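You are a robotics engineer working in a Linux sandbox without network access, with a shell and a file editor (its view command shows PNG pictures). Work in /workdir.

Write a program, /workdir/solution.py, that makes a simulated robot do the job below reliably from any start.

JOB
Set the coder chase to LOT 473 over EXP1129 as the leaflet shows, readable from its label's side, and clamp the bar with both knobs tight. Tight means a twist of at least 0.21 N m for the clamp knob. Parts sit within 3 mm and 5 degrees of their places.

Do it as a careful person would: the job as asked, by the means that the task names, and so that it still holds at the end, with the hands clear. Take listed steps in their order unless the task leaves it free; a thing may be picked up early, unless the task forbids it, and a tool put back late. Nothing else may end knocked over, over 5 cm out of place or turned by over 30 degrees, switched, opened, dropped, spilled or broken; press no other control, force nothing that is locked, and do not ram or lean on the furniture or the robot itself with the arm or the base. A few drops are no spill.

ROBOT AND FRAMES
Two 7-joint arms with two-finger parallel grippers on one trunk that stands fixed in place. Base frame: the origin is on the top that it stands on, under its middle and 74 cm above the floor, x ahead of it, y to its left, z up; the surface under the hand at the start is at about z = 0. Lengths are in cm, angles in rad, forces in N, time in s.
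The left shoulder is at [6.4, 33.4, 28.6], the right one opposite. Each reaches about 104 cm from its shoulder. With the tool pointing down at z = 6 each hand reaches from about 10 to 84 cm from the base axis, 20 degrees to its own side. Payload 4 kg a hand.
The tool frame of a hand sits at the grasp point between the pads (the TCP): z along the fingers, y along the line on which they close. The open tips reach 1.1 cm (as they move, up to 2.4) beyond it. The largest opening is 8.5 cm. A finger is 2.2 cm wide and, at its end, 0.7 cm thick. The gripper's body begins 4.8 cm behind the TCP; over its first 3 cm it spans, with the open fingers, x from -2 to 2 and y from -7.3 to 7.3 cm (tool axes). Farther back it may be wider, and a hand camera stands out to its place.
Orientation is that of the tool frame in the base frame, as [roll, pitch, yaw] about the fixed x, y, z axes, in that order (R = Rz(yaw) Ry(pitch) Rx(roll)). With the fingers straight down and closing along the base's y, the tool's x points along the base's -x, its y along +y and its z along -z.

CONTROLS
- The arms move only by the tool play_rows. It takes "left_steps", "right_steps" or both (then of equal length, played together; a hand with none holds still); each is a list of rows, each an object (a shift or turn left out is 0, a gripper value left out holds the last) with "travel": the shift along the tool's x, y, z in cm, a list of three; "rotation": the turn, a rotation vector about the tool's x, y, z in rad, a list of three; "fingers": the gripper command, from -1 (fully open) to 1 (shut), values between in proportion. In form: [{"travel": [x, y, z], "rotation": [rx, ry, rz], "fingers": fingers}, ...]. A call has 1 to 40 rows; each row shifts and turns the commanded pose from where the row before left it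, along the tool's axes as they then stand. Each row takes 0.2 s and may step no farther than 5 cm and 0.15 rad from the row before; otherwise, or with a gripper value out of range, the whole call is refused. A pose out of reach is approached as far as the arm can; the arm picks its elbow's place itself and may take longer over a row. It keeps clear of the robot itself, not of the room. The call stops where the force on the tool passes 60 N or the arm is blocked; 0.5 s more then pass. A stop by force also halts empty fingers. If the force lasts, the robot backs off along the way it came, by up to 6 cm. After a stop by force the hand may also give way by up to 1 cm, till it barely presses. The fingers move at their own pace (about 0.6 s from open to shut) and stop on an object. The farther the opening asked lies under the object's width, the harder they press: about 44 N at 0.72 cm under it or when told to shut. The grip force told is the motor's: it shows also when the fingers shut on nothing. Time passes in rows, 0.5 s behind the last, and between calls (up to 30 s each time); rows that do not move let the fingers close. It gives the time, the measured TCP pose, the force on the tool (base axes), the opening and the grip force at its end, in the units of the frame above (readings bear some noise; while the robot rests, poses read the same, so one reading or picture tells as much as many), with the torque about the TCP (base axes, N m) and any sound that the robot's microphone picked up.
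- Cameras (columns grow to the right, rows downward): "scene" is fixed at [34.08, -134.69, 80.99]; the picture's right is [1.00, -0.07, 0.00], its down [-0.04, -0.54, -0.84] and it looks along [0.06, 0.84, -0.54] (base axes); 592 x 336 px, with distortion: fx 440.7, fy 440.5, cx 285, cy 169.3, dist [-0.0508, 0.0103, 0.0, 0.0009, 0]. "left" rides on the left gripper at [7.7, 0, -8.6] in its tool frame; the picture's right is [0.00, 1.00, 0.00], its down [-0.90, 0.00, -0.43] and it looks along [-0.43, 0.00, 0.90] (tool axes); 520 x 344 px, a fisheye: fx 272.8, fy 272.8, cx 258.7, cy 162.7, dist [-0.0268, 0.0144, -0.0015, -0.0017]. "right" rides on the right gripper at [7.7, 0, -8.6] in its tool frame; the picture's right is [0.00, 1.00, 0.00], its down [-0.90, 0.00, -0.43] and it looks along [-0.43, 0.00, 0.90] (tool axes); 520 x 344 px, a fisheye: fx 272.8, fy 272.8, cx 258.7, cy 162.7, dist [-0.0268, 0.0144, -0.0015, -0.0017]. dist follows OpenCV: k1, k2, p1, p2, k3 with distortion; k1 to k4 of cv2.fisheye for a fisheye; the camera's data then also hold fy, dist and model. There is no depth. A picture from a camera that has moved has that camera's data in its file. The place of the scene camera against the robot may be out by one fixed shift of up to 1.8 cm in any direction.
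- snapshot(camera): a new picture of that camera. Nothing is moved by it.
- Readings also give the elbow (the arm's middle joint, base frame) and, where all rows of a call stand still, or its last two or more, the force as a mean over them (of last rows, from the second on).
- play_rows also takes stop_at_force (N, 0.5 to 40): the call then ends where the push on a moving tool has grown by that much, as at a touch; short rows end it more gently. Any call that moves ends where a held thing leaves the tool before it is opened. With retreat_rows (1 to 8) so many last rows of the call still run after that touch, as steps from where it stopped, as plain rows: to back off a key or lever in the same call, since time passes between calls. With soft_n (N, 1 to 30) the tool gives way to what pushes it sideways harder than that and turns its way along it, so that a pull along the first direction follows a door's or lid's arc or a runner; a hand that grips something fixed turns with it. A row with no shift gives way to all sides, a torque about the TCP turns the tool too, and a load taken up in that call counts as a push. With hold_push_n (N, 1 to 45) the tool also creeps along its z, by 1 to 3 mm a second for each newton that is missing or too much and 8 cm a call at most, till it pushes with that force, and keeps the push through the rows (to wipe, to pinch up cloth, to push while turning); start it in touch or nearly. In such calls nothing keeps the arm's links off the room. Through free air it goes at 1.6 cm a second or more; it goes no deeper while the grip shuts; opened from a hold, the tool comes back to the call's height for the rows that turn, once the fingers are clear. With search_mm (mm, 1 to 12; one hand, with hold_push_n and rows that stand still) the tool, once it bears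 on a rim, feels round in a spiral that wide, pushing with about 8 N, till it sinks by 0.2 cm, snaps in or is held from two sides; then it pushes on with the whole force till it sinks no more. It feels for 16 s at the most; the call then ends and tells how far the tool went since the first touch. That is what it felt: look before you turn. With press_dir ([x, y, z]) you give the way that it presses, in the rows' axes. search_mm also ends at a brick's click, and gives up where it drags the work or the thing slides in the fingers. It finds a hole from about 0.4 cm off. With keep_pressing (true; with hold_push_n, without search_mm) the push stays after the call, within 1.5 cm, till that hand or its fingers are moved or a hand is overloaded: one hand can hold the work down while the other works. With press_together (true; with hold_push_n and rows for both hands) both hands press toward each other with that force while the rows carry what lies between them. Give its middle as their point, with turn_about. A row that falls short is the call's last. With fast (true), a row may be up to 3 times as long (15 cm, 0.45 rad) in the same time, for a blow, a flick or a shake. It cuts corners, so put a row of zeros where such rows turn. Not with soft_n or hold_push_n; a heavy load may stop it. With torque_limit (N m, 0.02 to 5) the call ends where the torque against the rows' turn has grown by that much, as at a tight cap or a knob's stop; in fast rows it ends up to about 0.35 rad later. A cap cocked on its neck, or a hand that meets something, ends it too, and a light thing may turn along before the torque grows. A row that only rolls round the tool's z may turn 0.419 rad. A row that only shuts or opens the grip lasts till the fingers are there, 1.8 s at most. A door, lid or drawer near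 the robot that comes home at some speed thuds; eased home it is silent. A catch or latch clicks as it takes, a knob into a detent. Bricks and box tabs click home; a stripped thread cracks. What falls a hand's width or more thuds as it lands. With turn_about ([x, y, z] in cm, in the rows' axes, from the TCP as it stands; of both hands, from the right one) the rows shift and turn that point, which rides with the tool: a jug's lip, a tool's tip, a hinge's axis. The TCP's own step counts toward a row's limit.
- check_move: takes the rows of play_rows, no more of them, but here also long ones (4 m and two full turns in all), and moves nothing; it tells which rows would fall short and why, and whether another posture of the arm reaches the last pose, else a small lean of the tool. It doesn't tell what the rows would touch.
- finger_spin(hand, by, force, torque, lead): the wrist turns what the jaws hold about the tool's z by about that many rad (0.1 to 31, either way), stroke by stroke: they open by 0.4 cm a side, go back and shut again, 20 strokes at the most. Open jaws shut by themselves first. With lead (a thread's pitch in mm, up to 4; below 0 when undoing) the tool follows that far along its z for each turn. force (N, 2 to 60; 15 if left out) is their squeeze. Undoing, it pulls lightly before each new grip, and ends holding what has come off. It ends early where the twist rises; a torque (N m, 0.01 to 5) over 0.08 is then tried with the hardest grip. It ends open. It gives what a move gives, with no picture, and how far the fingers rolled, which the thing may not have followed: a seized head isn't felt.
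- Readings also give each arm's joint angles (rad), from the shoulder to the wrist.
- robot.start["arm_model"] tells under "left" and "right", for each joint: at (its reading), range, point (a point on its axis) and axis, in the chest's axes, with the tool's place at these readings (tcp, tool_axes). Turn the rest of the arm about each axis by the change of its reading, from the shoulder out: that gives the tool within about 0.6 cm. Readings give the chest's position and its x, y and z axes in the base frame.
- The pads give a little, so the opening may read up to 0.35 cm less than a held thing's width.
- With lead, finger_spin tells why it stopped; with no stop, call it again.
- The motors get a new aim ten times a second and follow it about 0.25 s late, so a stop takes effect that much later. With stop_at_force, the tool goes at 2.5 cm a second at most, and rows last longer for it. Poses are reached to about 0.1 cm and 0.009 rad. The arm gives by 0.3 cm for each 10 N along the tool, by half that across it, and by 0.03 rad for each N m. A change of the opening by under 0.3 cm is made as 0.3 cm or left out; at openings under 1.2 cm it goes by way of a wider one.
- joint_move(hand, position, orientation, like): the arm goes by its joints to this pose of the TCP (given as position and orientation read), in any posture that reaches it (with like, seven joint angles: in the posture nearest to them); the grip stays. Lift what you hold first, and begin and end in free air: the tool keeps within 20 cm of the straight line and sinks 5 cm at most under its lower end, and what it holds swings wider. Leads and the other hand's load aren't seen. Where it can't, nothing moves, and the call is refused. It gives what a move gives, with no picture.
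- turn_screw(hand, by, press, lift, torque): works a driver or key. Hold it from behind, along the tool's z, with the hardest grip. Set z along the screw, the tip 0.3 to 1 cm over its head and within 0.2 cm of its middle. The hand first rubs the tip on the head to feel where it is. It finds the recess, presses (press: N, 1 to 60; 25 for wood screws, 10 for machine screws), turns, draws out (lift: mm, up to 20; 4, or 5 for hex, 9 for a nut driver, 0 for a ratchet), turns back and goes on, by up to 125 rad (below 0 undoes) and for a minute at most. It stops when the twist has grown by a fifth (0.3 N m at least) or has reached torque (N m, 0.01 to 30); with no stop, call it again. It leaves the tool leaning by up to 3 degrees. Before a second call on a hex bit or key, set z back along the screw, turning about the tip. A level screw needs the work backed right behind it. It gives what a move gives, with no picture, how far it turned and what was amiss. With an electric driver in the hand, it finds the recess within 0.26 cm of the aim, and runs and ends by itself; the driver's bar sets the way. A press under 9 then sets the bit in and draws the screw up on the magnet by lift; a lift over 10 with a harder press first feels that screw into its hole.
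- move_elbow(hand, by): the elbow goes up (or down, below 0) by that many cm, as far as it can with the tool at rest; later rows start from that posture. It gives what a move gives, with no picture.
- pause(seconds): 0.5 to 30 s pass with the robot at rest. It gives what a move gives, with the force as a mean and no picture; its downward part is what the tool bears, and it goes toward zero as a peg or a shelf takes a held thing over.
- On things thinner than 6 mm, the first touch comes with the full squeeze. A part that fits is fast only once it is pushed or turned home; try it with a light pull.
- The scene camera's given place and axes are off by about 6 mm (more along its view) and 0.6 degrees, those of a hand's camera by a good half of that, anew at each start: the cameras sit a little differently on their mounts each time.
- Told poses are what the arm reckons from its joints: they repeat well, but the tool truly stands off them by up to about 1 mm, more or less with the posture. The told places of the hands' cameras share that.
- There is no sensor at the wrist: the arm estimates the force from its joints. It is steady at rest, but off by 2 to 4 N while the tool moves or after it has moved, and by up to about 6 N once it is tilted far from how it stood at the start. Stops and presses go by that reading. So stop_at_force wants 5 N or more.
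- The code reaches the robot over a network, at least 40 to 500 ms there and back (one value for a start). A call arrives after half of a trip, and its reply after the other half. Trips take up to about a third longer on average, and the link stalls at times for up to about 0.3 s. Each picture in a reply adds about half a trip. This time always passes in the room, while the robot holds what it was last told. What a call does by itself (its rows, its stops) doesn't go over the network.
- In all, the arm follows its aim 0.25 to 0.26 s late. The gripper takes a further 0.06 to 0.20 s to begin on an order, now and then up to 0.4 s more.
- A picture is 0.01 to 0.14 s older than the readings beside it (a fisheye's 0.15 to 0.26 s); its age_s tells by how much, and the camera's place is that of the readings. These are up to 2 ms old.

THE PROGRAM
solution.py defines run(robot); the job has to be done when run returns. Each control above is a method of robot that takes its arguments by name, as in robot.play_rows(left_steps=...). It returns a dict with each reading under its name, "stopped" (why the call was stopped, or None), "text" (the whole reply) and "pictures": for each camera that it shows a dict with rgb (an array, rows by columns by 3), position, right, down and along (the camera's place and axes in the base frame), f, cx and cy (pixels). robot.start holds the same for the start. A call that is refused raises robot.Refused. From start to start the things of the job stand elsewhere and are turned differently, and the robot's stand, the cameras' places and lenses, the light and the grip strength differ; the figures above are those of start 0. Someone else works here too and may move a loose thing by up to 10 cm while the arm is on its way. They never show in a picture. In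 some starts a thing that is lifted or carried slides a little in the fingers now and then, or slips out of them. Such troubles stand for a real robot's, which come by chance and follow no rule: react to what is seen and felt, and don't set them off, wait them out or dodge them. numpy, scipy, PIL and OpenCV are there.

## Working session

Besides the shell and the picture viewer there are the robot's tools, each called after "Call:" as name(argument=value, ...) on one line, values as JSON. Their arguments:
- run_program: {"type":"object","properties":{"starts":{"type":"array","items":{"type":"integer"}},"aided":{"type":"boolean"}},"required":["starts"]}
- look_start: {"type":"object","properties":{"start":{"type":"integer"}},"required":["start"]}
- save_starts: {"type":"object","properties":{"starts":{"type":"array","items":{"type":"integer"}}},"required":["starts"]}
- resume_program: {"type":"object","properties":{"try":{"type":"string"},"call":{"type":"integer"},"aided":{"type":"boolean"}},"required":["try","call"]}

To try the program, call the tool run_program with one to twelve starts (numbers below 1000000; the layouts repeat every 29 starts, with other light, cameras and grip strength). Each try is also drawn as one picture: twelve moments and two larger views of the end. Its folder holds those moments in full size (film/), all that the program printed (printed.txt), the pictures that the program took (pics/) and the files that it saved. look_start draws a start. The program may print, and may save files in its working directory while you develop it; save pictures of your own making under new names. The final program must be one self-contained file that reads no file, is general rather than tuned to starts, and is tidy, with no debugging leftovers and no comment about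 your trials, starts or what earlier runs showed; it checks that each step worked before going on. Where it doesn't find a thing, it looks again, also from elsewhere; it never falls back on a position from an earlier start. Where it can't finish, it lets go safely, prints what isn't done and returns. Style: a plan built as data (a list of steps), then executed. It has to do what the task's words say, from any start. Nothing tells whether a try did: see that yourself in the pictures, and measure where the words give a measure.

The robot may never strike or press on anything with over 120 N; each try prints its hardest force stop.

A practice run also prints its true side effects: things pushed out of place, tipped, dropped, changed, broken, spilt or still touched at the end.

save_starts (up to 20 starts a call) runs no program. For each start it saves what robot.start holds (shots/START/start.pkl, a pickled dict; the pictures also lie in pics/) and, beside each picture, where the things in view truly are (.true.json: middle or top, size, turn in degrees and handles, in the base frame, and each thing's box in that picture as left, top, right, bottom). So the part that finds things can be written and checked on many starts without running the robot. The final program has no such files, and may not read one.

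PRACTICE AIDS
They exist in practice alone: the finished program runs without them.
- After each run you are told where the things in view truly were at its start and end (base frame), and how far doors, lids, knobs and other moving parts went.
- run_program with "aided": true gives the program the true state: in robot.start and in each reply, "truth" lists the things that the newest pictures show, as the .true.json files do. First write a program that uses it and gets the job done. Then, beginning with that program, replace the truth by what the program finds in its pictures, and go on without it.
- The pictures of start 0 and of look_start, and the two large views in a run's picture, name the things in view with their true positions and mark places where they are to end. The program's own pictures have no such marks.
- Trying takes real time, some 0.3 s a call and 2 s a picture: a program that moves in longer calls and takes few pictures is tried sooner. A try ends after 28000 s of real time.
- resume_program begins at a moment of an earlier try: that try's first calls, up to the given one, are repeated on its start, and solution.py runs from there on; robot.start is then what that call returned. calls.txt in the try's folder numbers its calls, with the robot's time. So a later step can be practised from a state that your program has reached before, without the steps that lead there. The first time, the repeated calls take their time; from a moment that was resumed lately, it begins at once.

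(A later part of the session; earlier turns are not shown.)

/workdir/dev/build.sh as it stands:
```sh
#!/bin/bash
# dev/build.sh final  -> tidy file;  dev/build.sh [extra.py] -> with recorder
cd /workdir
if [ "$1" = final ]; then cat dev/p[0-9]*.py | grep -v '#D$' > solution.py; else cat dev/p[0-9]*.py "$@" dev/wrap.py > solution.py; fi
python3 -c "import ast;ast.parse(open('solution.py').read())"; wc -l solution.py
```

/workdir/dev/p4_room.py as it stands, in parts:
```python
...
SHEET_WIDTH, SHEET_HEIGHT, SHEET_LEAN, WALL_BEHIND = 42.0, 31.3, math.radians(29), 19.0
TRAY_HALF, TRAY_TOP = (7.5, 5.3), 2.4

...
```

```bash
cd /workdir; cat dev/p6_hand.py dev/p7_cell.py
```

```text
# ---------------------------------------------------------------- moving a hand

TRAVEL_FLOOR, HOVER = 7.4, 8.0
NO_BALLS = np.zeros((0, 4))


def finger_command(opening):
    return float(np.clip(1 - 2 * opening / FULL_OPENING, -1, 1))


def rows_along(start, tools, pace):
    """Rows from the start through poses that lie close together; pace is the share of the longest allowed step."""
    def size(a, b):
        return max(np.divide(apart(a, b), (4.6, 0.14))) / pace

    rows, at = [], start
    for tool, later in zip(tools, [*tools[1:], None]):
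        if later is None or size(at, later) > 1:
            count = math.ceil(size(at, tool) + 1e-9)
            stops = [at] + [between(at, tool, (i + 1) / count) for i in range(count)]
            rows += [{"travel": step[:3, 3].tolist(), "rotation": turn_vector(step[:3, :3]).tolist()}
                     for step in (inverse(a) @ b for a, b in zip(stops, stops[1:]))]
            at = tool
    return rows


def way_out(tool, rise=0.0):
    """Poses from a grip up to where the hand may travel: straight up by rise, then back along the fingers."""
    back = (HOVER - rise) / max(-tool[2, 2], 0.5)
    return np.array([raised(tool, z) for z in np.arange(0, rise, 0.75)]
                    + [raised(tool, rise) @ frame((0, 0, -z)) for z in np.linspace(0, back, 9)])


class Hand:
    """One arm with its gripper, its camera and the part that it holds."""

    def __init__(self, cell, name):
        self.cell, self.name, self.robot = cell, name, cell.robot
        self.arm = Arm(name, cell.robot.start)
        camera = Picture(cell.robot.start["pictures"][name], [])
        self.camera = inverse(self.tool) @ camera.told
        self.mount, self.calibrated = np.eye(4), False
        self.tint, self.last_picture = None, camera
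        self.rest, self.failures = None, []
        self.load, self.held_at = None, None

    def reading(self, key):
        return np.array(self.cell.readings[f"{self.name}_{key}"], float)

    @property
    def other(self):
        return next(hand for hand in self.cell.hands if hand is not self)

    @property
    def tool(self):
        return frame(self.reading("position"), Rotation.from_euler("xyz", self.reading("orientation")).as_rotvec())

    @property
    def opening(self):
        return float(self.reading("gripper_width"))

    @property
    def polar(self):
        """The tool's polar values, with the spin counted the way the last joint is wound."""
        values, wound = self.arm.polar(self.tool), -self.arm.signs[6] * self.reading("joint angles")[6]
        values[3] = wound + wrap(values[3] - wound)
        return values

    def solids(self, tool=None):
        """The arm and hand as they stand, or as they would with the tool at that pose."""
        elbow = self.reading("elbow") if tool is None else self.arm.posture(tool[None])[1][0]
        tool = self.tool if tool is None else tool
        return self.arm.solids(tool, elbow) + [box(tool, (-2.2, -7.3, -10), (2.2, 7.3, 2)),
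                                               box(tool, (-6.5, -5, -19), (10, 5, -8))]

    def blockers(self, tool, opening):
        """What hides things from the hand's own camera."""
        return [*self.cell.fixtures, self.arm.column(), self.other.arm.column(), *finger_boxes(tool, opening)]

    def slack(self, tools, opening, load=NO_BALLS, among=None, other=None):
        """How much room each tool pose has to spare; below zero it is too close to something or out of reach.

        A travelling hand stays above all that is low.  One that works among low solids keeps clear of each.
        Unless its solids are given, the other arm is taken to rest.
        """
        _, elbows, wrists, joint_room = self.arm.posture(tools)
        balls = np.vstack([hand_balls(opening), load])
        centres = tools[:, None, :3, 3] + balls[:, :3] @ tools[:, :3, :3].transpose(0, 2, 1)
        links, link_radii = self.arm.link_balls(elbows, wrists)
        own = len(balls) - len(load)
        margin = 1.0 if among is None else 0.0
        gaps = [20 * joint_room, (self.arm.column().distance(centres) - balls[:, 3]).min(axis=1) - 1 - margin]
        other = self.other.solids(self.other.rest) if other is None else other
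        for solid, keep in [(s, 0.8) for s in self.cell.fixtures + other[:2]] + [(s, 2.0) for s in other[2:]]:
            gaps.append((solid.distance(centres) - balls[:, 3]).min(axis=1) - keep - margin)
            gaps.append((solid.distance(links) - link_radii).min(axis=1) - keep + 0.3)
        if among is None:
            gaps.append((centres[..., 2] - balls[:, 3]).min(axis=1) - TRAVEL_FLOOR)
        else:
            gaps.append((centres[:, :own, 2] - balls[:own, 3]).min(axis=1) - 0.1)
            gaps += [(solid.distance(centres) - balls[:, 3]).min(axis=1) - 0.25 for solid in among]
        return np.min(gaps, axis=0)

    def shunned(self, tool):
        """What speaks against a pose because the hand has failed to get to one like it."""
        return 4.0 * sum(max(np.divide(apart(tool, failed), (3, 0.1))) < 1 for failed in self.failures)

    def load_balls(self):
        return NO_BALLS if self.load is None else self.load.balls(self.held_at)

    def route(self, goal, opening):
        """A short way to the goal through free air, as tool poses; the hand swings round its shoulder."""
        other, load = self.other.solids(), self.load_balls()

        def slack(tools):
            return self.slack(tools, opening, load, other=other)

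        ends = np.array([self.polar, self.arm.polar(goal)])
        least = min(slack(np.array([self.tool, goal])).min(), 0) - 0.15
        if slack(self.arm.sweep(*ends)).min() > least:
            return self.arm.sweep(*ends)
        dice = np.random.default_rng(0)
        near = ends[dice.integers(0, 2, (300, 6)), np.arange(6)]
        near += dice.normal(0, 1, near.shape) * (0.3, 8, 8, 0.8, 0.1, 0.1) * dice.random((300, 1)) + (0, 0, 4, 0, 0, 0)
        far = dice.uniform((-2.2, 24, 18, -2.8, 0, 0), (2.2, 60, 42, 2.8, 0, 0), (150, 6))
        nodes = np.vstack([near, far])
        nodes = np.vstack([ends, nodes[(slack(self.arm.from_polar(nodes)) > 0.3) & (np.abs(nodes[:, 3]) < 3)]])
        costs = np.linalg.norm((nodes[:, None] - nodes) * (50, 1, 1, 25, 30, 30), axis=-1)
        queue, done, tests = [(costs[0, n] + costs[n, 1], costs[0, n], n, [0]) for n in range(2, len(nodes))], {0}, 0
        heapq.heapify(queue)
        while queue and tests < 1500:
            _, cost, node, path = heapq.heappop(queue)
            if node in done:
                continue
            tests += 1
            if slack(self.arm.sweep(nodes[path[-1]], nodes[node])).min() <= least:
                continue
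            path = path + [node]
            if node == 1:
                return np.concatenate([self.arm.sweep(nodes[a], nodes[b]) for a, b in zip(path, path[1:])])
            done.add(node)
            for n in set(range(1, len(nodes))) - done:
                total = cost + costs[node, n] + 5
                heapq.heappush(queue, (total + 2 * costs[n, 1], total, n, path))
        raise Trouble(f"no free way for the {self.name} hand")

    def call(self, control, **arguments):
        try:
            self.cell.readings = reply = getattr(self.robot, control)(**arguments)
        except self.robot.Refused as refusal:
            raise Trouble(f"{control} was refused: {refusal}") from refusal
        if self.load is not None:
            self.load.pose = self.tool @ self.held_at
        return reply

    def play(self, rows, **options):
        return self.call("play_rows", **{f"{self.name}_steps": rows}, **options)

    def follow(self, tools, pace=1.0, opening=None):
        """Moves through poses in free air, after the robot has confirmed that it reaches them."""
        tools = list(tools)
        while tools:
            count = len(tools)
            while len(rows_along(self.tool, tools[:count], pace)) > 38:
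                count = count * 3 // 4
            goal = tools[count - 1]  #D
            rows, tools = rows_along(self.tool, tools[:count], pace) + [{}], tools[count:]
            verdict = self.robot.check_move(**{f"{self.name}_steps": rows})["text"]
            if "fall short" in verdict:
                raise Trouble(verdict)
            if opening is not None:
                rows[0]["fingers"] = finger_command(opening)
            stopped = self.play(rows)["stopped"]
            if stopped:
                raise Trouble(f"the {self.name} hand was stopped: {stopped}")

    def feel(self, tools, force=8.0):
        """Moves slowly through poses; tells whether it got to the last without touching anything."""
        stopped = self.play(rows_along(self.tool, list(tools), 0.25) + [{}], stop_at_force=force)["stopped"]
        D('feel', six(inverse(tools[-1]) @ self.tool), self.reading("contact_force"))  #D
        return not stopped

    def travel(self, goal, opening=None):
        """Goes to a pose above the parts, with the other arm out of the way."""
        if self.rest is not goal:
            self.other.withdraw()
            self.cell.busy = self
        try:
            self.follow(self.route(goal, max(self.opening, opening or 0)), opening=opening)
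        except Trouble:
            self.failures.append(goal)
            raise
        if np.linalg.norm(self.arm.posture(goal[None])[1][0] - self.reading("elbow")) > 7:
            self.call("move_elbow", hand=self.name, by=15)

    def straighten(self):
        """Takes up the plain posture with the elbow on top; the tool has to be high in free air."""
        plain = self.arm.posture(self.tool[None])[0][0]
        if np.abs(plain - self.reading("joint angles")).max() > 0.6:
            self.call("joint_move", hand=self.name, position=self.reading("position").tolist(),
                      orientation=self.reading("orientation").tolist(), like=plain.tolist())

    def withdraw(self):
        if max(np.divide(apart(self.tool, self.rest), (2, 0.2))) > 1:
            self.travel(self.rest)

    def set_fingers(self, opening):
        self.play([{"fingers": finger_command(opening)}])

    def picture(self):
        data = self.robot.snapshot(camera=self.name)["pictures"][self.name]
        blockers = self.blockers(self.tool, self.opening) + self.other.solids() + self.solids()[1:4]
        self.last_picture = picture = Picture(data, blockers, self.tint)
        picture.pose = picture.told @ self.mount
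        picture.tool = picture.told @ inverse(self.camera)
        return picture

    def preview(self, tool, opening):
        """A stand-in for the picture from that pose, to tell what it would show."""
        picture = copy.copy(self.last_picture)
        picture.pose, picture.blockers = tool @ self.camera, self.blockers(tool, opening)
        return picture


# ---------------------------------------------------------------- knowing where things are

NEEDED = collections.Counter([*"LOT473EXP1129", "knob", "knob"])
READABLE = 6.5


def aimed(spot, yaw, lean, distance, camera):
    """The tool pose that shows the spot above the fingers, at that distance from the camera."""
    tool = pointing_down(0, 0, 0, yaw, lean)
    return shifted(tool, spot - apply(tool @ camera, np.array([0, -0.15, 0.99]) * distance))


class Cell:
    """The robot and what it knows of the bench."""

    def __init__(self, robot):
        self.robot, self.readings = robot, robot.start
        self.fixtures, self.trays, self.parts, self.pictures = list(MAST), [], [], []
        self.leaflet, self.chase, self.top = None, None, None
        self.filled, self.busy = {}, None
        self.bank = sign_bank()
        self.hands = [Hand(self, name) for name in ("left", "right")]

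    def loose(self):
        return [p for p in self.parts if not p.placed and p is not self.chase
                and all(p is not hand.load for hand in self.hands)]

    def low_solids(self, near, without=(), reach=26):
        """The solids of the trays and parts round a pose."""
        solids = self.trays + [solid for part in self.parts if part not in without for solid in part.solids()]
        return [solid for solid in solids if solid.distance(near[:3, 3]) < reach]

    def scene_picture(self, data):
        return Picture(data, self.fixtures + [solid for hand in self.hands for solid in hand.solids()])

    def look_round(self):
        """Both hands draw in, rise and turn; that shows the leaflet, the wall, the trays and the bench's top."""
        pictures = [self.scene_picture(self.robot.start["pictures"]["scene"])]
        for hand in self.hands:
            here = hand.polar
            hand.follow(hand.arm.sweep(here, np.array([here[0], 33, 38, math.copysign(2.1, here[3]), 0, 0])))
            hand.straighten()
        pictures.append(self.scene_picture(self.robot.snapshot(camera="scene")["pictures"]["scene"]))
        for hand in self.hands:
            own, step = [hand.picture()], hand.polar * (0, 0, 0, -1, 0, 0)
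            for _ in range(2):
                hand.follow(hand.arm.sweep(hand.polar, hand.polar + step))
                own.append(hand.picture())
            hand.tint = np.median([picture.tint for picture in own])
            pictures += own
        self.leaflet, score = find_leaflet(pictures)
        if score < 0.1:
            raise Trouble("the leaflet is not in sight")
        for picture in pictures:
            picture.blockers += leaflet_solids(self.leaflet)
        wall = find_wall(pictures, self.leaflet)
        self.fixtures = MAST + leaflet_solids(self.leaflet) + [box(wall, (-200, 0, -10), (200, 50, 200))]
        half = np.array([*TRAY_HALF, 0]) + 0.4
        self.trays = [box(tray, -half, (*half[:2], TRAY_TOP)) for tray in find_trays(pictures)]
        self.top = mosaic(pictures, REACHED, lambda p: bench_shows(p, REACHED))[0] > 0.5
        self.pictures = pictures
        self.choose_rests()

    def choose_rests(self):
        """Each arm rests high, drawn in and swung away from the parts as far as the wall lets it."""
        middle = apply(self.leaflet, (0, -22, 0))
        for hand in self.hands:
            way, options = middle - hand.arm.shoulder, []
            for side in (-1, 1):
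                swings = side * np.arange(0, 2.2, 0.1)
                tools = hand.arm.from_polar(np.array([(math.atan2(way[1], way[0]) + swing, 29, 48, 0, 0, 0)
                                                      for swing in swings]))
                room = np.minimum.accumulate(hand.slack(tools, FULL_OPENING, other=[]))
                clear = np.linalg.norm((tools[:, :3, 3] - hand.other.arm.shoulder)[:, :2], axis=1)
                options += zip(20 * np.minimum(room, 2) + np.minimum(clear, 88) - 5 * np.abs(swings), tools)
            hand.rest = max(options, key=lambda option: option[0])[1]

    def view(self, targets, weights, spots, distance, hands=None, avoid=()):
        """Takes a picture from where a hand sees most of the targets sharply; avoid lists yaws already used."""
        sharp = 0.7 * self.hands[0].last_picture.focal[0] / distance
        options = []
        for hand in hands or self.hands:
            views = list(itertools.product(spots, np.arange(0, 2 * math.pi, math.pi / 8), (0.0, 0.3, 0.7, -0.35)))
            tools = np.array([aimed(*view, distance, hand.camera) for view in views])
            free = hand.slack(tools, hand.opening, hand.load_balls()) > 0.5
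            here = hand.polar
            for (_, yaw, lean), tool in zip(itertools.compress(views, free), tools[free]):
                picture = hand.preview(tool, hand.opening)
                gain = weights @ (picture.sees(targets) * np.clip(picture.sharpness(targets) / sharp, 0, 1) ** 4)
                effort = np.linalg.norm((hand.arm.polar(tool) - here) * (40, 1, 1, 25, 0, 0)) + 150 * abs(lean - 0.1)
                fresh = min([abs(wrap(yaw - used)) for used in avoid] + [2.0]) / 2
                options.append((gain * fresh / (1 + effort / 400), hand, tool))
        for worth, hand, tool in sorted(options, key=lambda option: -option[0])[:12]:
            with contextlib.suppress(Trouble):
                if worth > 0:
                    hand.travel(tool)
                    return hand.picture()
        raise Trouble("no camera gets a view")

    def take_in(self, picture):
        """Notes and returns the blocks and knobs that a picture shows; forgets parts where it shows the bare bench."""
        fixed = self.trays + [solid for part in self.parts if part not in self.loose() for solid in part.solids()]
        for part in self.loose():
            face = part.face()
            if (picture.sharpness(face).min() > 5 and picture.sees(face, fixed).all()
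                    and bench_shows(picture, face).all() and np.ptp(picture.at(picture.light, face)) < 0.25):
                D('forget', part.kind, part.sign)  #D
                self.parts.remove(part)
        shown = []
        for seen in find_blocks(picture, self.bank) + find_knobs(picture, fixed):
            foot = seen.pose[:3, 3] * (1, 1, 0.6)
            if any(tray.distance(foot) < 0 for tray in self.trays):
                seen.sign = "spare"
            elif any(solid.distance(foot) < 0.4 for solid in fixed + self.fixtures):
                continue
            same = [p for p in self.loose() if p.kind == seen.kind and apart(p.pose, seen.pose)[0] < 1.9]
            if not same:
                D('new', seen.kind, seen.sign, xyy(seen.pose), seen.match, seen.sharpness)  #D
                self.parts.append(seen)
            elif same[0] not in shown and seen.sharpness > min(same[0].sharpness, READABLE):
                vars(same[0]).update(vars(seen))
            shown += same[:1] or [seen]
        return shown

    def lacking(self):
        return NEEDED - collections.Counter(part.sign or part.kind for part in self.parts)

    def search(self, found, near=None):
        """Looks over the bench from close by, from a spot outward, until found() holds."""
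        points = apply(self.leaflet, lattice(span(57, 3), np.arange(-57, 12, 3), TYPE_HEIGHT)).reshape(-1, 3)
        points = points[np.all([solid.distance(points) > 1 for solid in self.fixtures + self.trays], axis=0)]
        centre = apply(self.leaflet, (0, -20, 0)) if near is None else near[:3, 3]
        away = np.linalg.norm(points - centre, axis=1)
        weights = 1 / (1 + (away / (40 if near is None else 12)) ** 4)
        on_top = cv2.morphologyEx(self.top.astype(np.uint8), cv2.MORPH_CLOSE, np.ones((41, 41), np.uint8))
        weights *= 0.05 + on_top[lattice_index(REACHED, points)]
        crowd = np.exp(-(np.linalg.norm(points[:, None] - points, axis=-1) / 10) ** 2)
        for _ in range(24):
            if found():
                return True
            spots = points[np.argsort(-crowd @ weights)[[0, 6]]]
            try:
                picture = self.view(points, weights, spots, 30)
            except Trouble:
                weights *= 1 - crowd[np.argmax(crowd @ weights)]
                continue
            self.pictures = self.pictures[-20:] + [picture]
            self.take_in(picture)
            weights *= np.where(picture.sees(points) & (picture.sharpness(points) > READABLE), 0.03, 1.0)
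        return found()

    def on_chase(self):
        """What stands up from the chase, in the chase's axes."""
        return self.chase.boxes()[1:] + [Box(inverse(self.chase.pose) @ solid.pose, solid.half)
                                         for part in self.parts if part.placed for solid in part.solids()]

    def fit_chase(self, pictures, spread, reaches):
        """Corrects the chase's pose, and that of what is set in it; tells whether the pictures bear it out."""
        pose, met = fit_outlines(pictures, self.chase.pose, chase_outlines(self.filled), spread, reaches, self.on_chase())
        self.move_chase(pose)
        return met

    def move_chase(self, pose):
        for part in self.parts:
            if part.placed:
                part.pose = pose @ inverse(self.chase.pose) @ part.pose
        self.chase.pose = pose

    def calibrate(self, hand):
        """Finds how the hand's camera truly sits on its mount, from pictures of the chase from all round."""
        targets = apply(self.chase.pose, lattice(span(12, 2), span(5, 2.5))).reshape(-1, 3)
        pictures = []
        for x, distance in ((-4, 27), (4, 27), (0, 21), (0, 24)):
            used = [yaw_of(picture.tool) for picture in pictures]
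            pictures.append(self.view(targets, np.ones(len(targets)), apply(self.chase.pose, [(x, 0, 0)]), distance,
                                      [hand], used))
        mount, pose, met = fit_mount(pictures, self.chase.pose, chase_outlines(self.filled), self.on_chase())
        D('mount', hand.name, six(mount), six(pose), met)  #D
        if met < 0.5:
            raise Trouble("the chase is not where it was")
        hand.mount, hand.calibrated = mount, True
        self.move_chase(pose)
```

```bash
cd /workdir; cat dev/p8_grips.py dev/p9_job.py; cat dev/wrap.py dev/load.py dev/mock.py; cat tmp/m.py; ls runs | tail -20
```

```text
# ---------------------------------------------------------------- choosing grips

RELAY_COST = 3.0


@dataclass(eq=False)
class Grip:
    """The tool's pose in a part's axes, the width between the fingers, and how much is to be said against it."""
    tool: np.ndarray
    width: float
    cost: float


def pinch(point, yaw, lean, beyond, width, cost):
    """The grip whose finger tips reach so far beyond a point of the part."""
    return Grip(pointing_down(*point, yaw, lean) @ frame((0, 0, beyond - tip_reach(width))), width, cost)


def block_grips():
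    """The best grip takes the head by its ends, a little to the right, so the fingers pass the block set before it."""
    for quarter in range(4):
        yaw, width = quarter * math.pi / 2, 2 * HEAD_HALF[1 - quarter % 2]
        if quarter % 2 == 0:
            yield pinch((0.25, 0, -0.75), yaw, 0, 0.45, width, 0)
        for lean in (0, 0.16, 0.32, 0.48, 0.64, 0.79, -0.16, -0.32, -0.55, -0.79):
            yield pinch((0, 0, -0.75), yaw, lean, 0.15, width, 0.5 + 2 * abs(lean) + (lean < 0))


GRIPS = {
    "type": list(block_grips()),
    "bar": [pinch((x * math.cos(yaw), 0, -0.5), yaw, lean, 0.28 - 1.1 * abs(lean), 2 * BAR_HALF[1], abs(x - 1.8) + 8 * abs(lean))
            for yaw in (0, math.pi) for x in (1.8, 3.2, 4.6) for lean in (0, 0.2)],
    "knob": [pinch((0, 0, -0.95), yaw, lean, 0.45, 3.0, 4 * abs(lean))
             for yaw in np.arange(10) * math.pi / 5 for lean in (0, 0.25, 0.5, -0.25)],
}


@dataclass(eq=False)
class Berth:
    """A hand at a part that has the given pose, with the opening and the way out for which there is room."""
    hand: Hand
    grip: Grip
    pose: np.ndarray
    opening: float
    rise: float
    cost: float

    def way_in(self, pose=None):
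        return way_out((self.pose if pose is None else pose) @ self.grip.tool, self.rise)[::-1]


def berths(cell, part, pose, hands=None, grips=None, plays=(2.0, 1.2, 0.7), rises=(4.3, 1.0), cost=0.0):
    """All the ways in which a hand can stand at the part, were it at that pose."""
    among, found = cell.low_solids(pose, [part]), []
    for hand in hands or cell.hands:
        grips_here = grips or GRIPS[part.kind]
        tools = np.array([pose @ grip.tool for grip in grips_here])
        fits = (tools[:, 2, 2] < -0.6) & (hand.arm.posture(tools)[3] > 0)
        for grip, tool in zip(itertools.compress(grips_here, fits), tools[fits]):
            load = part.balls(inverse(grip.tool))
            for rise, play in itertools.product(rises, plays):
                way = way_out(tool, rise)
                slack = min(hand.slack(way, grip.width + play, among=among).min(),
                            hand.slack(way[:1], grip.width, among=among)[0])
                if slack > 0 and hand.slack(way[-1:], grip.width + play, load)[0] > -1:
                    reach = hand.arm.posture(way)[3].min()
                    price = cost + grip.cost + 0.5 * (plays[0] - play) + 0.2 * (rises[0] - rise) + max(1 - 8 * reach, 0)
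                    found.append(Berth(hand, grip, pose, grip.width + play, rise, price + hand.shunned(way[-1])))
                    break
    return sorted(found, key=lambda berth: berth.cost)


def free_spots(cell, part, towards):
    """Spots of bare bench with room to set the part down and take it up again, the handiest first."""
    radius = 15 if part.kind == "bar" else 5
    bare = cv2.erode(cv2.morphologyEx(cell.top.astype(np.uint8), cv2.MORPH_CLOSE, np.ones((13, 13), np.uint8)),
                     cv2.getStructuringElement(cv2.MORPH_ELLIPSE, (21, 21)))
    spots = REACHED[::6, ::6][bare[::6, ::6] > 0]
    solids = cell.fixtures + [hand.arm.column() for hand in cell.hands] + cell.low_solids(part.pose, [part], 200)
    room = np.min([solid.distance(spots + 2 * UP) for solid in solids], axis=0)
    detour = np.linalg.norm(spots - part.pose[:3, 3], axis=1) + np.linalg.norm(spots - towards[:3, 3], axis=1)
    order = np.argsort(detour - 8 * np.minimum(room, radius + 3))
    return spots[order][room[order] > (3 if part.kind == "bar" else radius)]


def plan_carry(cell, part, ends):
    """The berths at which to take the part and to leave it: one of the ends, or a free spot for a change of grip."""
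    def price(take, leave):
        return take.cost + leave.cost + 0.4 * (take.hand is not cell.busy) + 1.0 * (not take.hand.calibrated)

    takes = berths(cell, part, part.pose)
    if not takes or not ends:
        raise Trouble(f"no hand has room to {'set' if takes else 'take'} the {part.kind} {part.sign}")
    direct = [(price(take, end), take, end) for take in takes for end in ends
              if take.hand is end.hand and take.grip is end.grip]
    best = min(direct, key=lambda option: option[0], default=(np.inf,))
    floor = takes[0].cost + ends[0].cost + ends[0].grip.cost + RELAY_COST
    height = -part.boxes()[-1].pose[2, 3] + part.boxes()[-1].half[2]
    for count, spot in enumerate(free_spots(cell, part, ends[0].pose)[:150]):
        if best[0] < floor + 1.5 + count / 15:
            break
        for yaw in np.arange(0, 2 * math.pi, math.pi / 4):
            pose = flat(*spot[:2], yaw, height)
            if min(solid.distance(apply(pose, part.balls(np.eye(4))[:, :3])).min()
                   for solid in cell.low_solids(pose, [part], 200) + cell.fixtures) < 3:
                continue
            onward = next((again.cost + end.cost for end in ends[:4]
                           for again in berths(cell, part, pose, [end.hand], [end.grip], (2.0,), (4.3,))), None)
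            for take in takes[:6] if onward is not None else ():
                for leave in berths(cell, part, pose, [take.hand], [take.grip], (2.0,), (4.3,)):
                    best = min(best, (price(take, leave) + onward + RELAY_COST, take, leave), key=lambda o: o[0])
    if len(best) == 1:
        raise Trouble(f"no way to carry the {part.kind} {part.sign}")
    return best[1:]


def pocket_berths(cell, part, pocket):
    """Where the fingers have no room beside the other blocks, they let go above them and the block slides home."""
    seat = cell.chase.pose @ pocket_place(pocket)
    found = berths(cell, part, seat, plays=(0.8,), rises=(3.0,))
    for short in (1.15, 1.5):
        found += [berth for berth in berths(cell, part, raised(seat, short), plays=(0.8,), rises=(3 - short,), cost=4 * short)
                  if not any(b.hand is berth.hand and b.grip is berth.grip for b in found)]
    return sorted(found, key=lambda berth: berth.cost)


# ---------------------------------------------------------------- handling the parts


def take(cell, part, berth):
    """Looks at the part from above it, grips it where it now is and lifts it."""
    hand, sign = berth.hand, part.sign
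    hand.travel(berth.way_in()[0], berth.opening)
    picture = hand.picture()
    if part not in cell.take_in(picture) or part.sign != sign:
        if part in cell.parts and part.sign == sign:
            cell.parts.remove(part)
        raise Trouble(f"the {part.kind} {sign} is not where it was")
    D('take', hand.name, sign, six(inverse(berth.pose) @ part.pose), xyy(part.pose), part.match, berth.grip.width, berth.opening, six(berth.grip.tool))  #D
    again = berths(cell, part, part.pose, [hand], [berth.grip])
    if not again or max(np.divide(apart(part.pose, berth.pose), (2.5, 0.4))) > 1:
        raise Trouble(f"the {part.kind} {sign} has to be taken in another way")
    way = again[0].way_in()
    hand.follow(way[:6], 0.6, again[0].opening)
    if hand.feel(way[6:]):
        hand.set_fingers(0)
        D('gripped', hand.opening, hand.reading("gripper_force"), six(inverse(way[-1]) @ hand.tool))  #D
        if -0.45 < hand.opening - berth.grip.width < 0.2:
            hand.load, hand.held_at = part, inverse(berth.grip.tool)
            hand.held_at[[0, 2], 3] = (inverse(hand.tool) @ part.pose)[[0, 2], 3]
            hand.picture()  #D
            hand.follow(way[::-1][1:], 0.5)
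            return
        hand.set_fingers(again[0].opening)
    hand.follow(way[::-1][1:], 0.5)
    raise Trouble(f"the {part.kind} {sign} was not gripped")


def measure_load(hand, picture):
    """Corrects where the held part sits in the fingers; it can slide and turn between them, but not across."""
    part = hand.load
    expected = picture.tool @ hand.held_at
    across = np.abs(hand.held_at[1, :3])
    spread = np.r_[0.3 - 0.27 * across, 0.01 + 0.1 * across]
    pose, match = fit_sign(picture, expected, part.sign, spread)
    D('load', six(inverse(expected) @ pose), match)  #D
    pose, match = fit_sign(picture, expected, part.sign, (0.3, 0.3, 0, 0, 0, 0.05))
    D('load', six(inverse(expected) @ pose), match)  #D
    if match < 0.8:
        raise Trouble(f"the {part.kind} {part.sign} does not sit in the fingers as it should")
    hand.held_at = inverse(picture.tool) @ pose


def let_go(hand, berth):
    """Opens the fingers and leaves the way that the berth has room for."""
    part, hand.load = hand.load, None
    hand.set_fingers(berth.opening)
    hand.follow(way_out(hand.tool, berth.rise)[1:], 0.5)
    return part


def set_down(cell, part, berth):
    """Stands the held part on the bench."""
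    hand = berth.hand
    hand.travel(berth.way_in()[0])
    picture = hand.picture()
    cell.take_in(picture)
    measure_load(hand, picture)
    way = way_out(berth.pose @ inverse(hand.held_at), berth.rise)[::-1]
    hand.follow(way[:6], 0.6)
    hand.feel(way[6:], 6)
    let_go(hand, berth)
    part.pose = berth.pose


def bring(cell, part, ends_for):
    """Gets the part into a hand with a grip that suits its place, and returns that berth."""
    for _ in range(4):
        ends = ends_for(part)
        start, end = plan_carry(cell, part, ends)
        if not start.hand.calibrated:
            cell.calibrate(start.hand)
            continue
        take(cell, part, start)
        if end in ends:
            return end
        set_down(cell, part, end)
    raise Trouble(f"the {part.kind} {part.sign} cannot be brought to its place")


def wanted(cell, kind, sign=""):
    """A loose part of that kind; it is looked for if none is known."""
    def known():
        return [part for part in cell.loose() if (part.kind, part.sign) == (kind, sign)]

    if not cell.search(known):
        raise Trouble(f"the {kind} {sign} is not in sight")
    return max(known(), key=lambda part: part.match)


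def survey(cell):
    cell.look_round()
    pose, score, blues = find_chase(cell.pictures, [])
    D('chase', xyy(pose), score, blues)  #D
    cell.chase = Part("chase", pose)
    cell.parts.append(cell.chase)
    cell.search(lambda: not cell.lacking())
    pose, score = find_bar(cell.pictures, cell.chase.solids() + cell.trays)
    D('bar', xyy(pose), score, cell.lacking())  #D
    cell.parts.append(Part("bar", pose))


def set_type(cell, sign, pocket):
    part = wanted(cell, "type", sign)
    berth = bring(cell, part, lambda block: pocket_berths(cell, block, pocket))
    hand = berth.hand
    short = (berth.pose - cell.chase.pose @ pocket_place(pocket))[2, 3]
    hand.travel(berth.way_in()[0])
    for _ in range(3):
        picture = hand.picture()
        before = cell.chase.pose  #D
        measure_load(hand, picture)
        picture.blockers += Part("type", picture.tool @ hand.held_at).solids()
        met = cell.fit_chase([picture], (0.3, 0.3, 0.02, 0.001, 0.001, 0.02), (0.5, 0.25, 0.15))
        D('chase', six(inverse(before) @ cell.chase.pose), np.array(met), short)  #D
        seat = cell.chase.pose @ pocket_place(pocket)
        goal = raised(seat, short) @ inverse(hand.held_at)
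        way = way_out(goal, berth.rise)[::-1]
        hand.follow(way[:9], 0.5)
        D('entry', six(inverse(way[8]) @ hand.tool))  #D
        hand.feel(way[9:])
        left = (hand.tool - goal)[2, 3]
        if left < 0.4:
            break
        hand.follow(way[8::-1], 0.5)
    else:
        raise Trouble(f"{sign} does not go into its pocket")
    let_go(hand, berth)
    picture = hand.picture()
    pose, match = fit_sign(picture, seat, sign, (0.03, 0.03, 0.6, 0, 0, 0.03))
    D('seated', six(inverse(seat) @ pose), match)  #D
    part.pose, part.placed, cell.filled[pocket] = seat, True, part


PLAN = [
    ("find the parts", survey),
    *((f"set {sign} in the upper line", set_type, sign, (0, column)) for column, sign in enumerate("LOT 473") if sign != " "),
    *((f"set {sign} in the lower line", set_type, sign, (1, column)) for column, sign in enumerate("EXP1129")),
]


def run(robot):
    cell = Cell(robot)
    for index, (name, step, *arguments) in enumerate(PLAN):
        D('=====', name, cell.readings["time"])  #D
        for _ in range(3):
            try:
                step(cell, *arguments)
                break
            except Trouble as trouble:
                print(f"{name}: {trouble}")
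                D('TROUBLE', trouble)  #D
                if any(hand.load for hand in cell.hands):
                    return
        else:
            return
import pickle,time
_run=run
_LOG=open('log.txt','w')
def D(*a):
    print(*[np.round(x,3).tolist() if isinstance(x,(np.ndarray,float)) else x for x in a],file=_LOG,flush=True)
def xyy(T): return np.array([T[0,3],T[1,3],T[2,3],math.degrees(yaw_of(T))])
def six(T): return np.r_[T[:3,3],np.degrees(turn_vector(T[:3,:3]))]
def run(robot):
    rec=[];t0=time.time()
    def pack(r):
        r=dict(r)
        if r.get('pictures'): r['pictures']={c:{**d,'rgb':cv2.imencode('.png',d['rgb'])[1]} for c,d in r['pictures'].items()}
        return r
    class R:
        start=robot.start; Refused=robot.Refused
        def __getattr__(s,k):
            def f(**a):
                try: r=getattr(robot,k)(**a)
                except robot.Refused as e:
                    rec.append((k,a,str(e)));D('#',len(rec),k,'REFUSED',e);raise
                rec.append((k,a,pack(r)))
                if k=='check_move':
                    if 'fall short' in r['text']: D('#',len(rec),r['text'][:5],r['text'].split('(',1)[-1][:150])
                elif k=='snapshot': D('#',len(rec),'snap',a['camera'])
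                elif k!='play_rows' or r.get('stopped') or len(a)>1: D('#',len(rec),k,{x:y for x,y in a.items() if 'steps' not in x and x not in('position','orientation','like')},r.get('stopped'),r.get('time'))
                return r
            return f
    try: _run(R())
    finally:
        D('real',round(time.time()-t0),'cpu',round(time.process_time()))
        pickle.dump({'start':pack(robot.start),'rec':rec},open('rec.pkl','wb'))
import sys,pickle,glob,json,time
src=''.join(open(f).read() for f in sorted(glob.glob('/workdir/dev/p[0-9]*.py')))
exec(compile(src,'/workdir/tmp/all.py','exec')); open('/workdir/tmp/all.py','w').write(src)
np.set_printoptions(precision=2,suppress=True,linewidth=170)
def tool_from(r,h):
    T=np.eye(4);T[:3,3]=r[h+'_position'];T[:3,:3]=Rotation.from_euler('xyz',r[h+'_orientation']).as_matrix();return T
def mkpic(c,data,r,arms):
    bl=list(MAST)
    for h,A in arms.items():
        T=tool_from(r,h)
        if h==c: bl+=A.solids(T,np.array(r[h+'_elbow']))[:3]+finger_boxes(T,r[h+'_gripper_width'])
        else: bl+=A.solids(T,np.array(r[h+'_elbow']))+finger_boxes(T,r[h+'_gripper_width'])+[rod(apply(T,(0,0,-13)),apply(T,(7,0,-13)),5)]
    p=Picture(data,bl);p.name=c;return p
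def start_pics(st):
    arms={h:Arm(h,st) for h in('left','right')}
    return [mkpic(c,d,st,arms) for c,d in st['pictures'].items()]
def run_pics(path):
    K=pickle.load(open(path,'rb'));st=K['start'];arms={h:Arm(h,st) for h in('left','right')}
    return start_pics(st),[mkpic(p[0],p[1],p[2],arms) for p in K['pics']]
def xyy(T): return np.array([T[0,3],T[1,3],math.degrees(yaw_of(T))])
def truth(s):
    T={}
    for c in ['scene','right','left']:
        for t in json.load(open(f'/workdir/shots/{s%29}/pics/000_{c}.true.json'))['things']: T[(t['name'],tuple(t['centre']))]=t
    return list(T.values())
def draw(p,pts,s=2,col=(0,255,255),im=None):
    if im is None: im=cv2.resize(p.rgb[...,::-1].astype(np.uint8),None,fx=s,fy=s,interpolation=cv2.INTER_CUBIC)
    uv=p.project(np.asarray(pts,float).reshape(-1,3))
    for u in uv[p.inside(uv)]: cv2.circle(im,(int(round((u[0]+.5)*s-.5)),int(round((u[1]+.5)*s-.5))),1,col,-1)
    return im
NAMES={'letter l':'L','letter o':'O','letter t':'T','four':'4','seven':'7','three':'3','letter e':'E','letter x':'X','letter p':'P','one':'1','two':'2','nine':'9'}
def tname(t): return NAMES.get(t['name'].replace(' type block',''),t['name'].split()[-1])
def tpose(t): return flat(*t['centre'][:2],math.radians(t['yaw']),t['foot_top_z'][1] if 'chase' not in t['name'] else 2.5)
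def D(*a): print(*[np.round(x,3).tolist() if isinstance(x,(np.ndarray,float)) else x for x in a])
def six(T): return np.r_[T[:3,3],np.degrees(turn_vector(T[:3,:3]))]
def unpack(r):
    if isinstance(r,dict) and r.get('pictures'):
        r=dict(r);r['pictures']={c:{**d,'rgb':cv2.imdecode(d['rgb'],1)} for c,d in r['pictures'].items()}
    return r
def load_rec(run):
    K=pickle.load(open(glob.glob(f'/workdir/runs/{run}/rec.pkl')[0],'rb'));return unpack(K['start']),K['rec']
def rec_pics(run):
    st,rec=load_rec(run);arms={h:Arm(h,st) for h in('left','right')};r=st;out={}
    for i,(k,a,x) in enumerate(rec):
        if k=='snapshot':
            p=out[i+1]=mkpic(a['camera'],unpack(x)['pictures'][a['camera']],r,arms);p.readings=r;p.number=i+1
            if p.name!='scene': p.tool=tool_from(r,p.name)
        elif k!='check_move' and isinstance(x,dict): r=x
    return out
class End(BaseException): pass
class Replay:
    class Refused(Exception): pass
    def __init__(s,run,upto=10**9): s.start,s.rec=load_rec(run);s.i=0;s.upto=upto
    def __getattr__(s,k):
        def f(**a):
            if s.i>=min(len(s.rec),s.upto): raise End()
            n,_,r=s.rec[s.i];s.i+=1
            if n!=k: raise End(f'diverged at {s.i}: {k} vs {n}')
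            if isinstance(r,str): raise s.Refused(r)
            return unpack(r)
        return f
exec(open('/workdir/dev/load.py').read())
ROOMS=pickle.load(open('/workdir/tmp/rooms.pkl','rb'))
class Mock:
    class Refused(Exception): pass
    def __init__(s,n):
        s.start=pickle.load(open(f'/workdir/shots/{n}/start.pkl','rb'));s.r={k:v for k,v in s.start.items() if k not in('pictures','arm_model')}
        s.arms={h:Arm(h,s.start) for h in('left','right')};s.rows=0;s.r['stopped']=None
    def put(s,h,T):
        q,e,_,_=s.arms[h].posture(T[None]);s.r=dict(s.r)
        s.r[h+'_position']=T[:3,3];s.r[h+'_orientation']=Rotation.from_matrix(T[:3,:3]).as_euler('xyz');s.r[h+'_joint angles']=q[0];s.r[h+'_elbow']=e[0]
    def check_move(s,**k): return {'text':'every row is in reach'}
    def play_rows(s,left_steps=None,right_steps=None,**k):
        for h,rows in(('left',left_steps),('right',right_steps)):
            if rows:
                assert len(rows)<=40;T=tool_from(s.r,h);s.rows+=len(rows)+2.5
                for r in rows:
                    assert np.linalg.norm(r.get('travel',0))<=5 and np.linalg.norm(r.get('rotation',0))<=.15
                    T=T@frame(r.get('travel',(0,0,0)),r.get('rotation',(0,0,0)))
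                    if 'fingers' in r: s.r[h+'_gripper_width']=(1-r['fingers'])*4.25
                s.put(h,T)
        return s.r
    def move_elbow(s,**k): return s.r
    def joint_move(s,**k): return s.r
def mock_cell(n,behind=19):
    m=Mock(n);c=Cell(m);L,tr=ROOMS[n%29]
    for h in c.hands:
        p=h.polar;m.put(h.name,h.arm.from_polar(np.array([[p[0],33,38,-math.copysign(2.1,p[3]),0,0]]))[0]);c.readings=m.r
    c.leaflet=L;c.fixtures=MAST+leaflet_solids(L)+[box(L@frame((0,behind,0)),(-200,0,-10),(200,50,200))]
    c.trays=[box(t,(-7.9,-5.7,-.4),(7.9,5.7,2.4)) for t in tr]
    for t in truth(n):
        k='type' if 'type' in t['name'] else t['name'].split()[-1]
        p=Part(k,tpose(t),tname(t) if k=='type' else '');c.parts.append(p)
        if k=='chase': c.chase=p
    c.top=(apply(inverse(L),REACHED)[...,1]<0)&(apply(inverse(L),REACHED)[...,1]>-48)&(np.abs(apply(inverse(L),REACHED)[...,0])<50)
    c.choose_rests()
    return m,c
exec(open('/workdir/dev/mock.py').read())
ORDER=list(zip("LOT473EXP1129",[(0,c) for c in(0,1,2,4,5,6)]+[(1,c) for c in range(7)]))
def gname(b):
    g=b.grip;return f"{b.hand.name[0]}{'L' if g.width>2.5 else 's'}{round(math.degrees(math.acos(min(1,-g.tool[2,2]))))}"
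for n in map(int,sys.argv[1:]):
    m,c=mock_cell(n);t=time.time();out=[]
    for h in c.hands: h.calibrated=True
    for sg,pk in ORDER:
        part=([p for p in c.loose() if p.sign==sg] or [None])[0]
        if part is None: continue
        s=sg+':'
        try:
            for i in range(3):
                ends=pocket_berths(c,part,pk);a,b=plan_carry(c,part,ends);h=a.hand
                m.r[h.name+'_gripper_width']=a.opening;h.travel(a.way_in()[0]);h.load,h.held_at=part,inverse(a.grip.tool);m.r[h.name+'_gripper_width']=a.grip.width
                h.travel(b.way_in()[0]);h.load=None;part.pose=b.pose
                s+=gname(a)+('' if b in ends else '>')+('^' if b in ends and b.rise<2 else '')
                if b in ends: break
        except Trouble as e: s+=' !!'+str(e);h.load=None
        part.pose=c.chase.pose@pocket_place(pk);part.placed=True;out.append(s)
    print(n,' '.join(out),f'{time.time()-t:.0f}s rows {m.rows*.2:.0f}s',flush=True)
003_start18
004_start2
006_start2
007_start1
007_start14
007_start16
007_start17
008_start24
009_start21
009_start24
010_start20
011_start20
011_start3
```

View /workdir/start0/pics/000_scene.png

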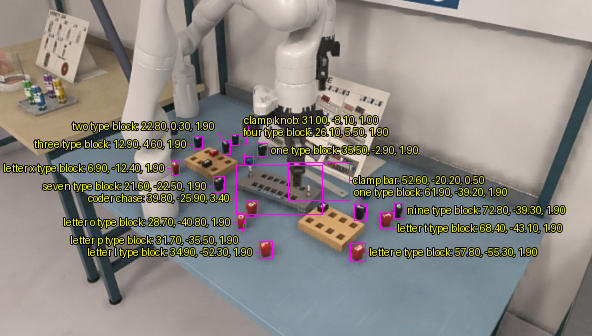

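```bash
cd /workdir; cat runs/010_start20/log.txt | cut -c1-220 | tail -60; ls runs/010_start20 | head; python3 -c "
import json
for t in json.load(open('shots/0/pics/000_scene.true.json'))['things']: print({k:v for k,v in t.items() if k!='box'})
"
```

```text
# 56 play_rows {'stop_at_force': 8.0} None 99.9
feel [0.053, -0.014, 0.059, 0.091, 0.115, -0.059] [0.7, 1.6, 0.4]
gripped 2.84 40.7 [0.047, -0.023, 0.029, 0.091, -0.0, -0.059]
# 58 snap right
# 63 snap right
load [0.064, -0.016, 0.003, 0.028, -0.165, -0.187] 0.809
load [0.051, -0.065, -0.0, 0.0, -0.0, -0.227] 0.869
chase [-0.006, 0.017, 0.007, -0.001, -0.008, 0.013] [1.0, 1.0, 1.0] 0.0
entry [-0.071, 0.083, -0.046, 0.156, 0.297, 0.205]
# 66 play_rows {'stop_at_force': 8.0} stopped in row 5 (right hand): the force on the tool changed by as much as was asked; the commanded pose now lies on the row's line, as far along as the tool got 114.8
feel [0.106, 0.033, -0.126, -0.255, -0.219, 0.205] [0.3, 1.1, 1.5]
# 70 snap right
seated [-0.004, 0.0, 0.105, 0.0, -0.0, 0.065] 0.939
===== set O in the upper line 117.5
# 73 snap right
take right O [0.062, -0.128, 0.0, 0.0, 0.0, 6.392] [40.282, -2.837, 3.8, 46.376] 0.947 2.8 4.8 [0.25, 0.0, 1.199, 180.0, 0.0, 0.0]
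# 76 play_rows {'stop_at_force': 8.0} None 127.3
feel [0.035, 0.029, 0.049, -0.091, 0.114, 0.139] [-0.6, 0.0, 1.6]
gripped 2.81 40.9 [0.028, 0.05, -0.001, 0.321, 0.286, -0.321]
# 78 snap right
# 83 snap right
load [0.003, -0.033, 0.019, 0.019, 2.155, 0.037] 0.841
load [-0.011, -0.091, 0.0, 0.0, 0.0, -0.182] 0.898
chase [0.014, -0.011, 0.007, -0.003, -0.01, 0.066] [0.993, 0.974, 0.967] 0.0
entry [0.017, 0.049, 0.008, 0.045, -0.114, 0.112]
# 86 play_rows {'stop_at_force': 8.0} None 137.8
feel [0.017, 0.049, -0.042, -0.08, 0.402, -0.003] [-0.6, 1.4, 0.9]
# 90 snap right
seated [-0.0, -0.015, 0.116, -0.0, 0.0, 0.134] 0.932
===== set T in the upper line 140.7
# 93 move_elbow {'hand': 'right', 'by': 15} None 152.0
# 94 snap right
take right T [0.293, 0.008, 0.0, 0.0, 0.0, 0.014] [29.346, -39.682, 3.8, 177.753] 0.938 2.8 4.8 [0.25, 0.0, 1.199, 180.0, 0.0, 0.0]
# 97 play_rows {'stop_at_force': 8.0} None 157.0
feel [0.094, -0.061, -0.021, -0.092, 0.114, 0.423] [2.3, 1.8, 1.0]
gripped 2.84 40.3 [0.084, -0.061, -0.011, -0.092, 0.114, 0.423]
# 99 snap right
# 104 snap right
load [-0.141, -0.041, -0.012, 0.083, 3.048, 0.083] 0.793
load [-0.103, -0.085, 0.0, 0.0, -0.0, 0.107] 0.846
chase [0.014, 0.015, -0.006, -0.005, -0.002, -0.022] [0.971, 1.0, 0.933] 0.0
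entry [0.033, -0.014, 0.053, 0.05, -0.002, -0.199]
# 107 play_rows {'stop_at_force': 8.0} stopped in row 3 (right hand): the force on the tool changed by as much as was asked; the commanded pose now lies on the row's line, as far along as the tool got 170.9
feel [-0.051, 0.041, -2.077, 0.05, -0.001, 0.317] [0.8, 1.7, 0.8]
# 110 snap right
load [-0.033, -0.004, -0.004, 0.039, 0.522, -0.002] 0.869
load [-0.029, -0.021, 0.0, 0.0, 0.0, -0.037] 0.875
chase [-0.03, -0.017, -0.013, -0.006, 0.004, -0.012] [0.978, 1.0, 0.967] 0.0
entry [-0.051, 0.075, 0.039, -0.059, 0.003, -0.174]
# 113 play_rows {'stop_at_force': 8.0} stopped in row 3 (right hand): the force on the tool changed by as much as was asked; the commanded pose now lies on the row's line, as far along as the tool got 175.3
feel [0.104, -0.04, -2.141, -0.059, 0.003, 0.342] [2.2, 0.9, 1.5]
# 116 snap right
load [-0.008, 0.0, -0.009, -0.004, 0.222, 0.03] 0.876
load [-0.005, -0.006, 0.0, 0.0, 0.0, 0.037] 0.875
chase [0.021, -0.0, -0.009, -0.0, -0.001, 0.055] [0.971, 1.0, 0.967] 0.0
entry [-0.011, 0.001, 0.04, 0.056, 0.001, -0.157]
# 119 play_rows {'stop_at_force': 8.0} stopped in row 3 (right hand): the force on the tool changed by as much as was asked; the commanded pose now lies on the row's line, as far along as the tool got 179.8
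feel [-0.047, -0.036, -2.14, 0.171, 0.002, 0.359] [1.7, 0.6, 1.9]
TROUBLE T does not go into its pocket
real 188 cpu 21
calls.txt
film
film.png
log.txt
pics
printed.txt
rec.pkl
solution.py
{'name': 'coder chase', 'centre': [39.8, -25.9, 3.4], 'size': [24.0, 10.4, 6.7], 'yaw': -35.0, 'tilt': 0, 'foot_top_z': [0.0, 6.7]}
{'name': 'letter l type block', 'centre': [34.9, -52.3, 1.9], 'size': [2.0, 2.8, 3.8], 'yaw': -76.0, 'tilt': 0, 'foot_top_z': [0.0, 3.8]}
{'name': 'letter o type block', 'centre': [28.7, -40.8, 1.9], 'size': [2.0, 2.8, 3.8], 'yaw': 172.0, 'tilt': 0, 'foot_top_z': [0.0, 3.8]}
{'name': 'letter t type block', 'centre': [68.4, -43.1, 1.9], 'size': [2.0, 2.8, 3.8], 'yaw': -80.0, 'tilt': 0, 'foot_top_z': [0.0, 3.8]}
{'name': 'four type block', 'centre': [26.1, 5.5, 1.9], 'size': [2.0, 2.8, 3.8], 'yaw': 92.0, 'tilt': 0, 'foot_top_z': [0.0, 3.8]}
{'name': 'seven type block', 'centre': [21.6, -22.5, 1.9], 'size': [2.0, 2.8, 3.8], 'yaw': -40.0, 'tilt': 0, 'foot_top_z': [0.0, 3.8]}
{'name': 'three type block', 'centre': [12.9, 4.6, 1.9], 'size': [2.0, 2.8, 3.8], 'yaw': 145.0, 'tilt': 0, 'foot_top_z': [0.0, 3.8]}
{'name': 'letter e type block', 'centre': [57.8, -55.3, 1.9], 'size': [2.0, 2.8, 3.8], 'yaw': 121.0, 'tilt': 0, 'foot_top_z': [0.0, 3.8]}
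{'name': 'letter x type block', 'centre': [6.9, -12.4, 1.9], 'size': [2.0, 2.8, 3.8], 'yaw': -141.0, 'tilt': 0, 'foot_top_z': [0.0, 3.8]}
{'name': 'letter p type block', 'centre': [31.7, -35.5, 1.9], 'size': [2.0, 2.8, 3.8], 'yaw': 134.0, 'tilt': 0, 'foot_top_z': [0.0, 3.8]}
{'name': 'one type block', 'centre': [35.5, -2.9, 1.9], 'size': [2.0, 2.8, 3.8], 'yaw': 113.0, 'tilt': 0, 'foot_top_z': [0.0, 3.8]}
{'name': 'one type block', 'centre': [61.9, -39.2, 1.9], 'size': [2.0, 2.8, 3.8], 'yaw': -135.0, 'tilt': 0, 'foot_top_z': [0.0, 3.8]}
{'name': 'two type block', 'centre': [22.8, 0.3, 1.9], 'size': [2.0, 2.8, 3.8], 'yaw': -155.0, 'tilt': 0, 'foot_top_z': [0.0, 3.8]}
{'name': 'nine type block', 'centre': [72.8, -39.3, 1.9], 'size': [2.0, 2.8, 3.8], 'yaw': 168.0, 'tilt': 0, 'foot_top_z': [0.0, 3.8]}
{'name': 'clamp bar', 'centre': [52.6, -20.2, 0.5], 'size': [23.6, 3.0, 1.0], 'yaw': -52.0, 'tilt': 0, 'foot_top_z': [0.0, 1.0]}
{'name': 'clamp knob', 'centre': [31.0, -8.1, 1.0], 'size': [3.1, 3.0, 1.9], 'yaw': 175.0, 'tilt': 0, 'foot_top_z': [0.0, 1.9]}
```

```bash
cd /workdir; sed -i 's/TRAY_HALF, TRAY_TOP = (7.5, 5.3), 2.4/TRAY_HALF, TRAY_TOP = (7.5, 5.3), 2.7/' dev/p4_room.py; dev/build.sh
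```

```text
1572 solution.py
```

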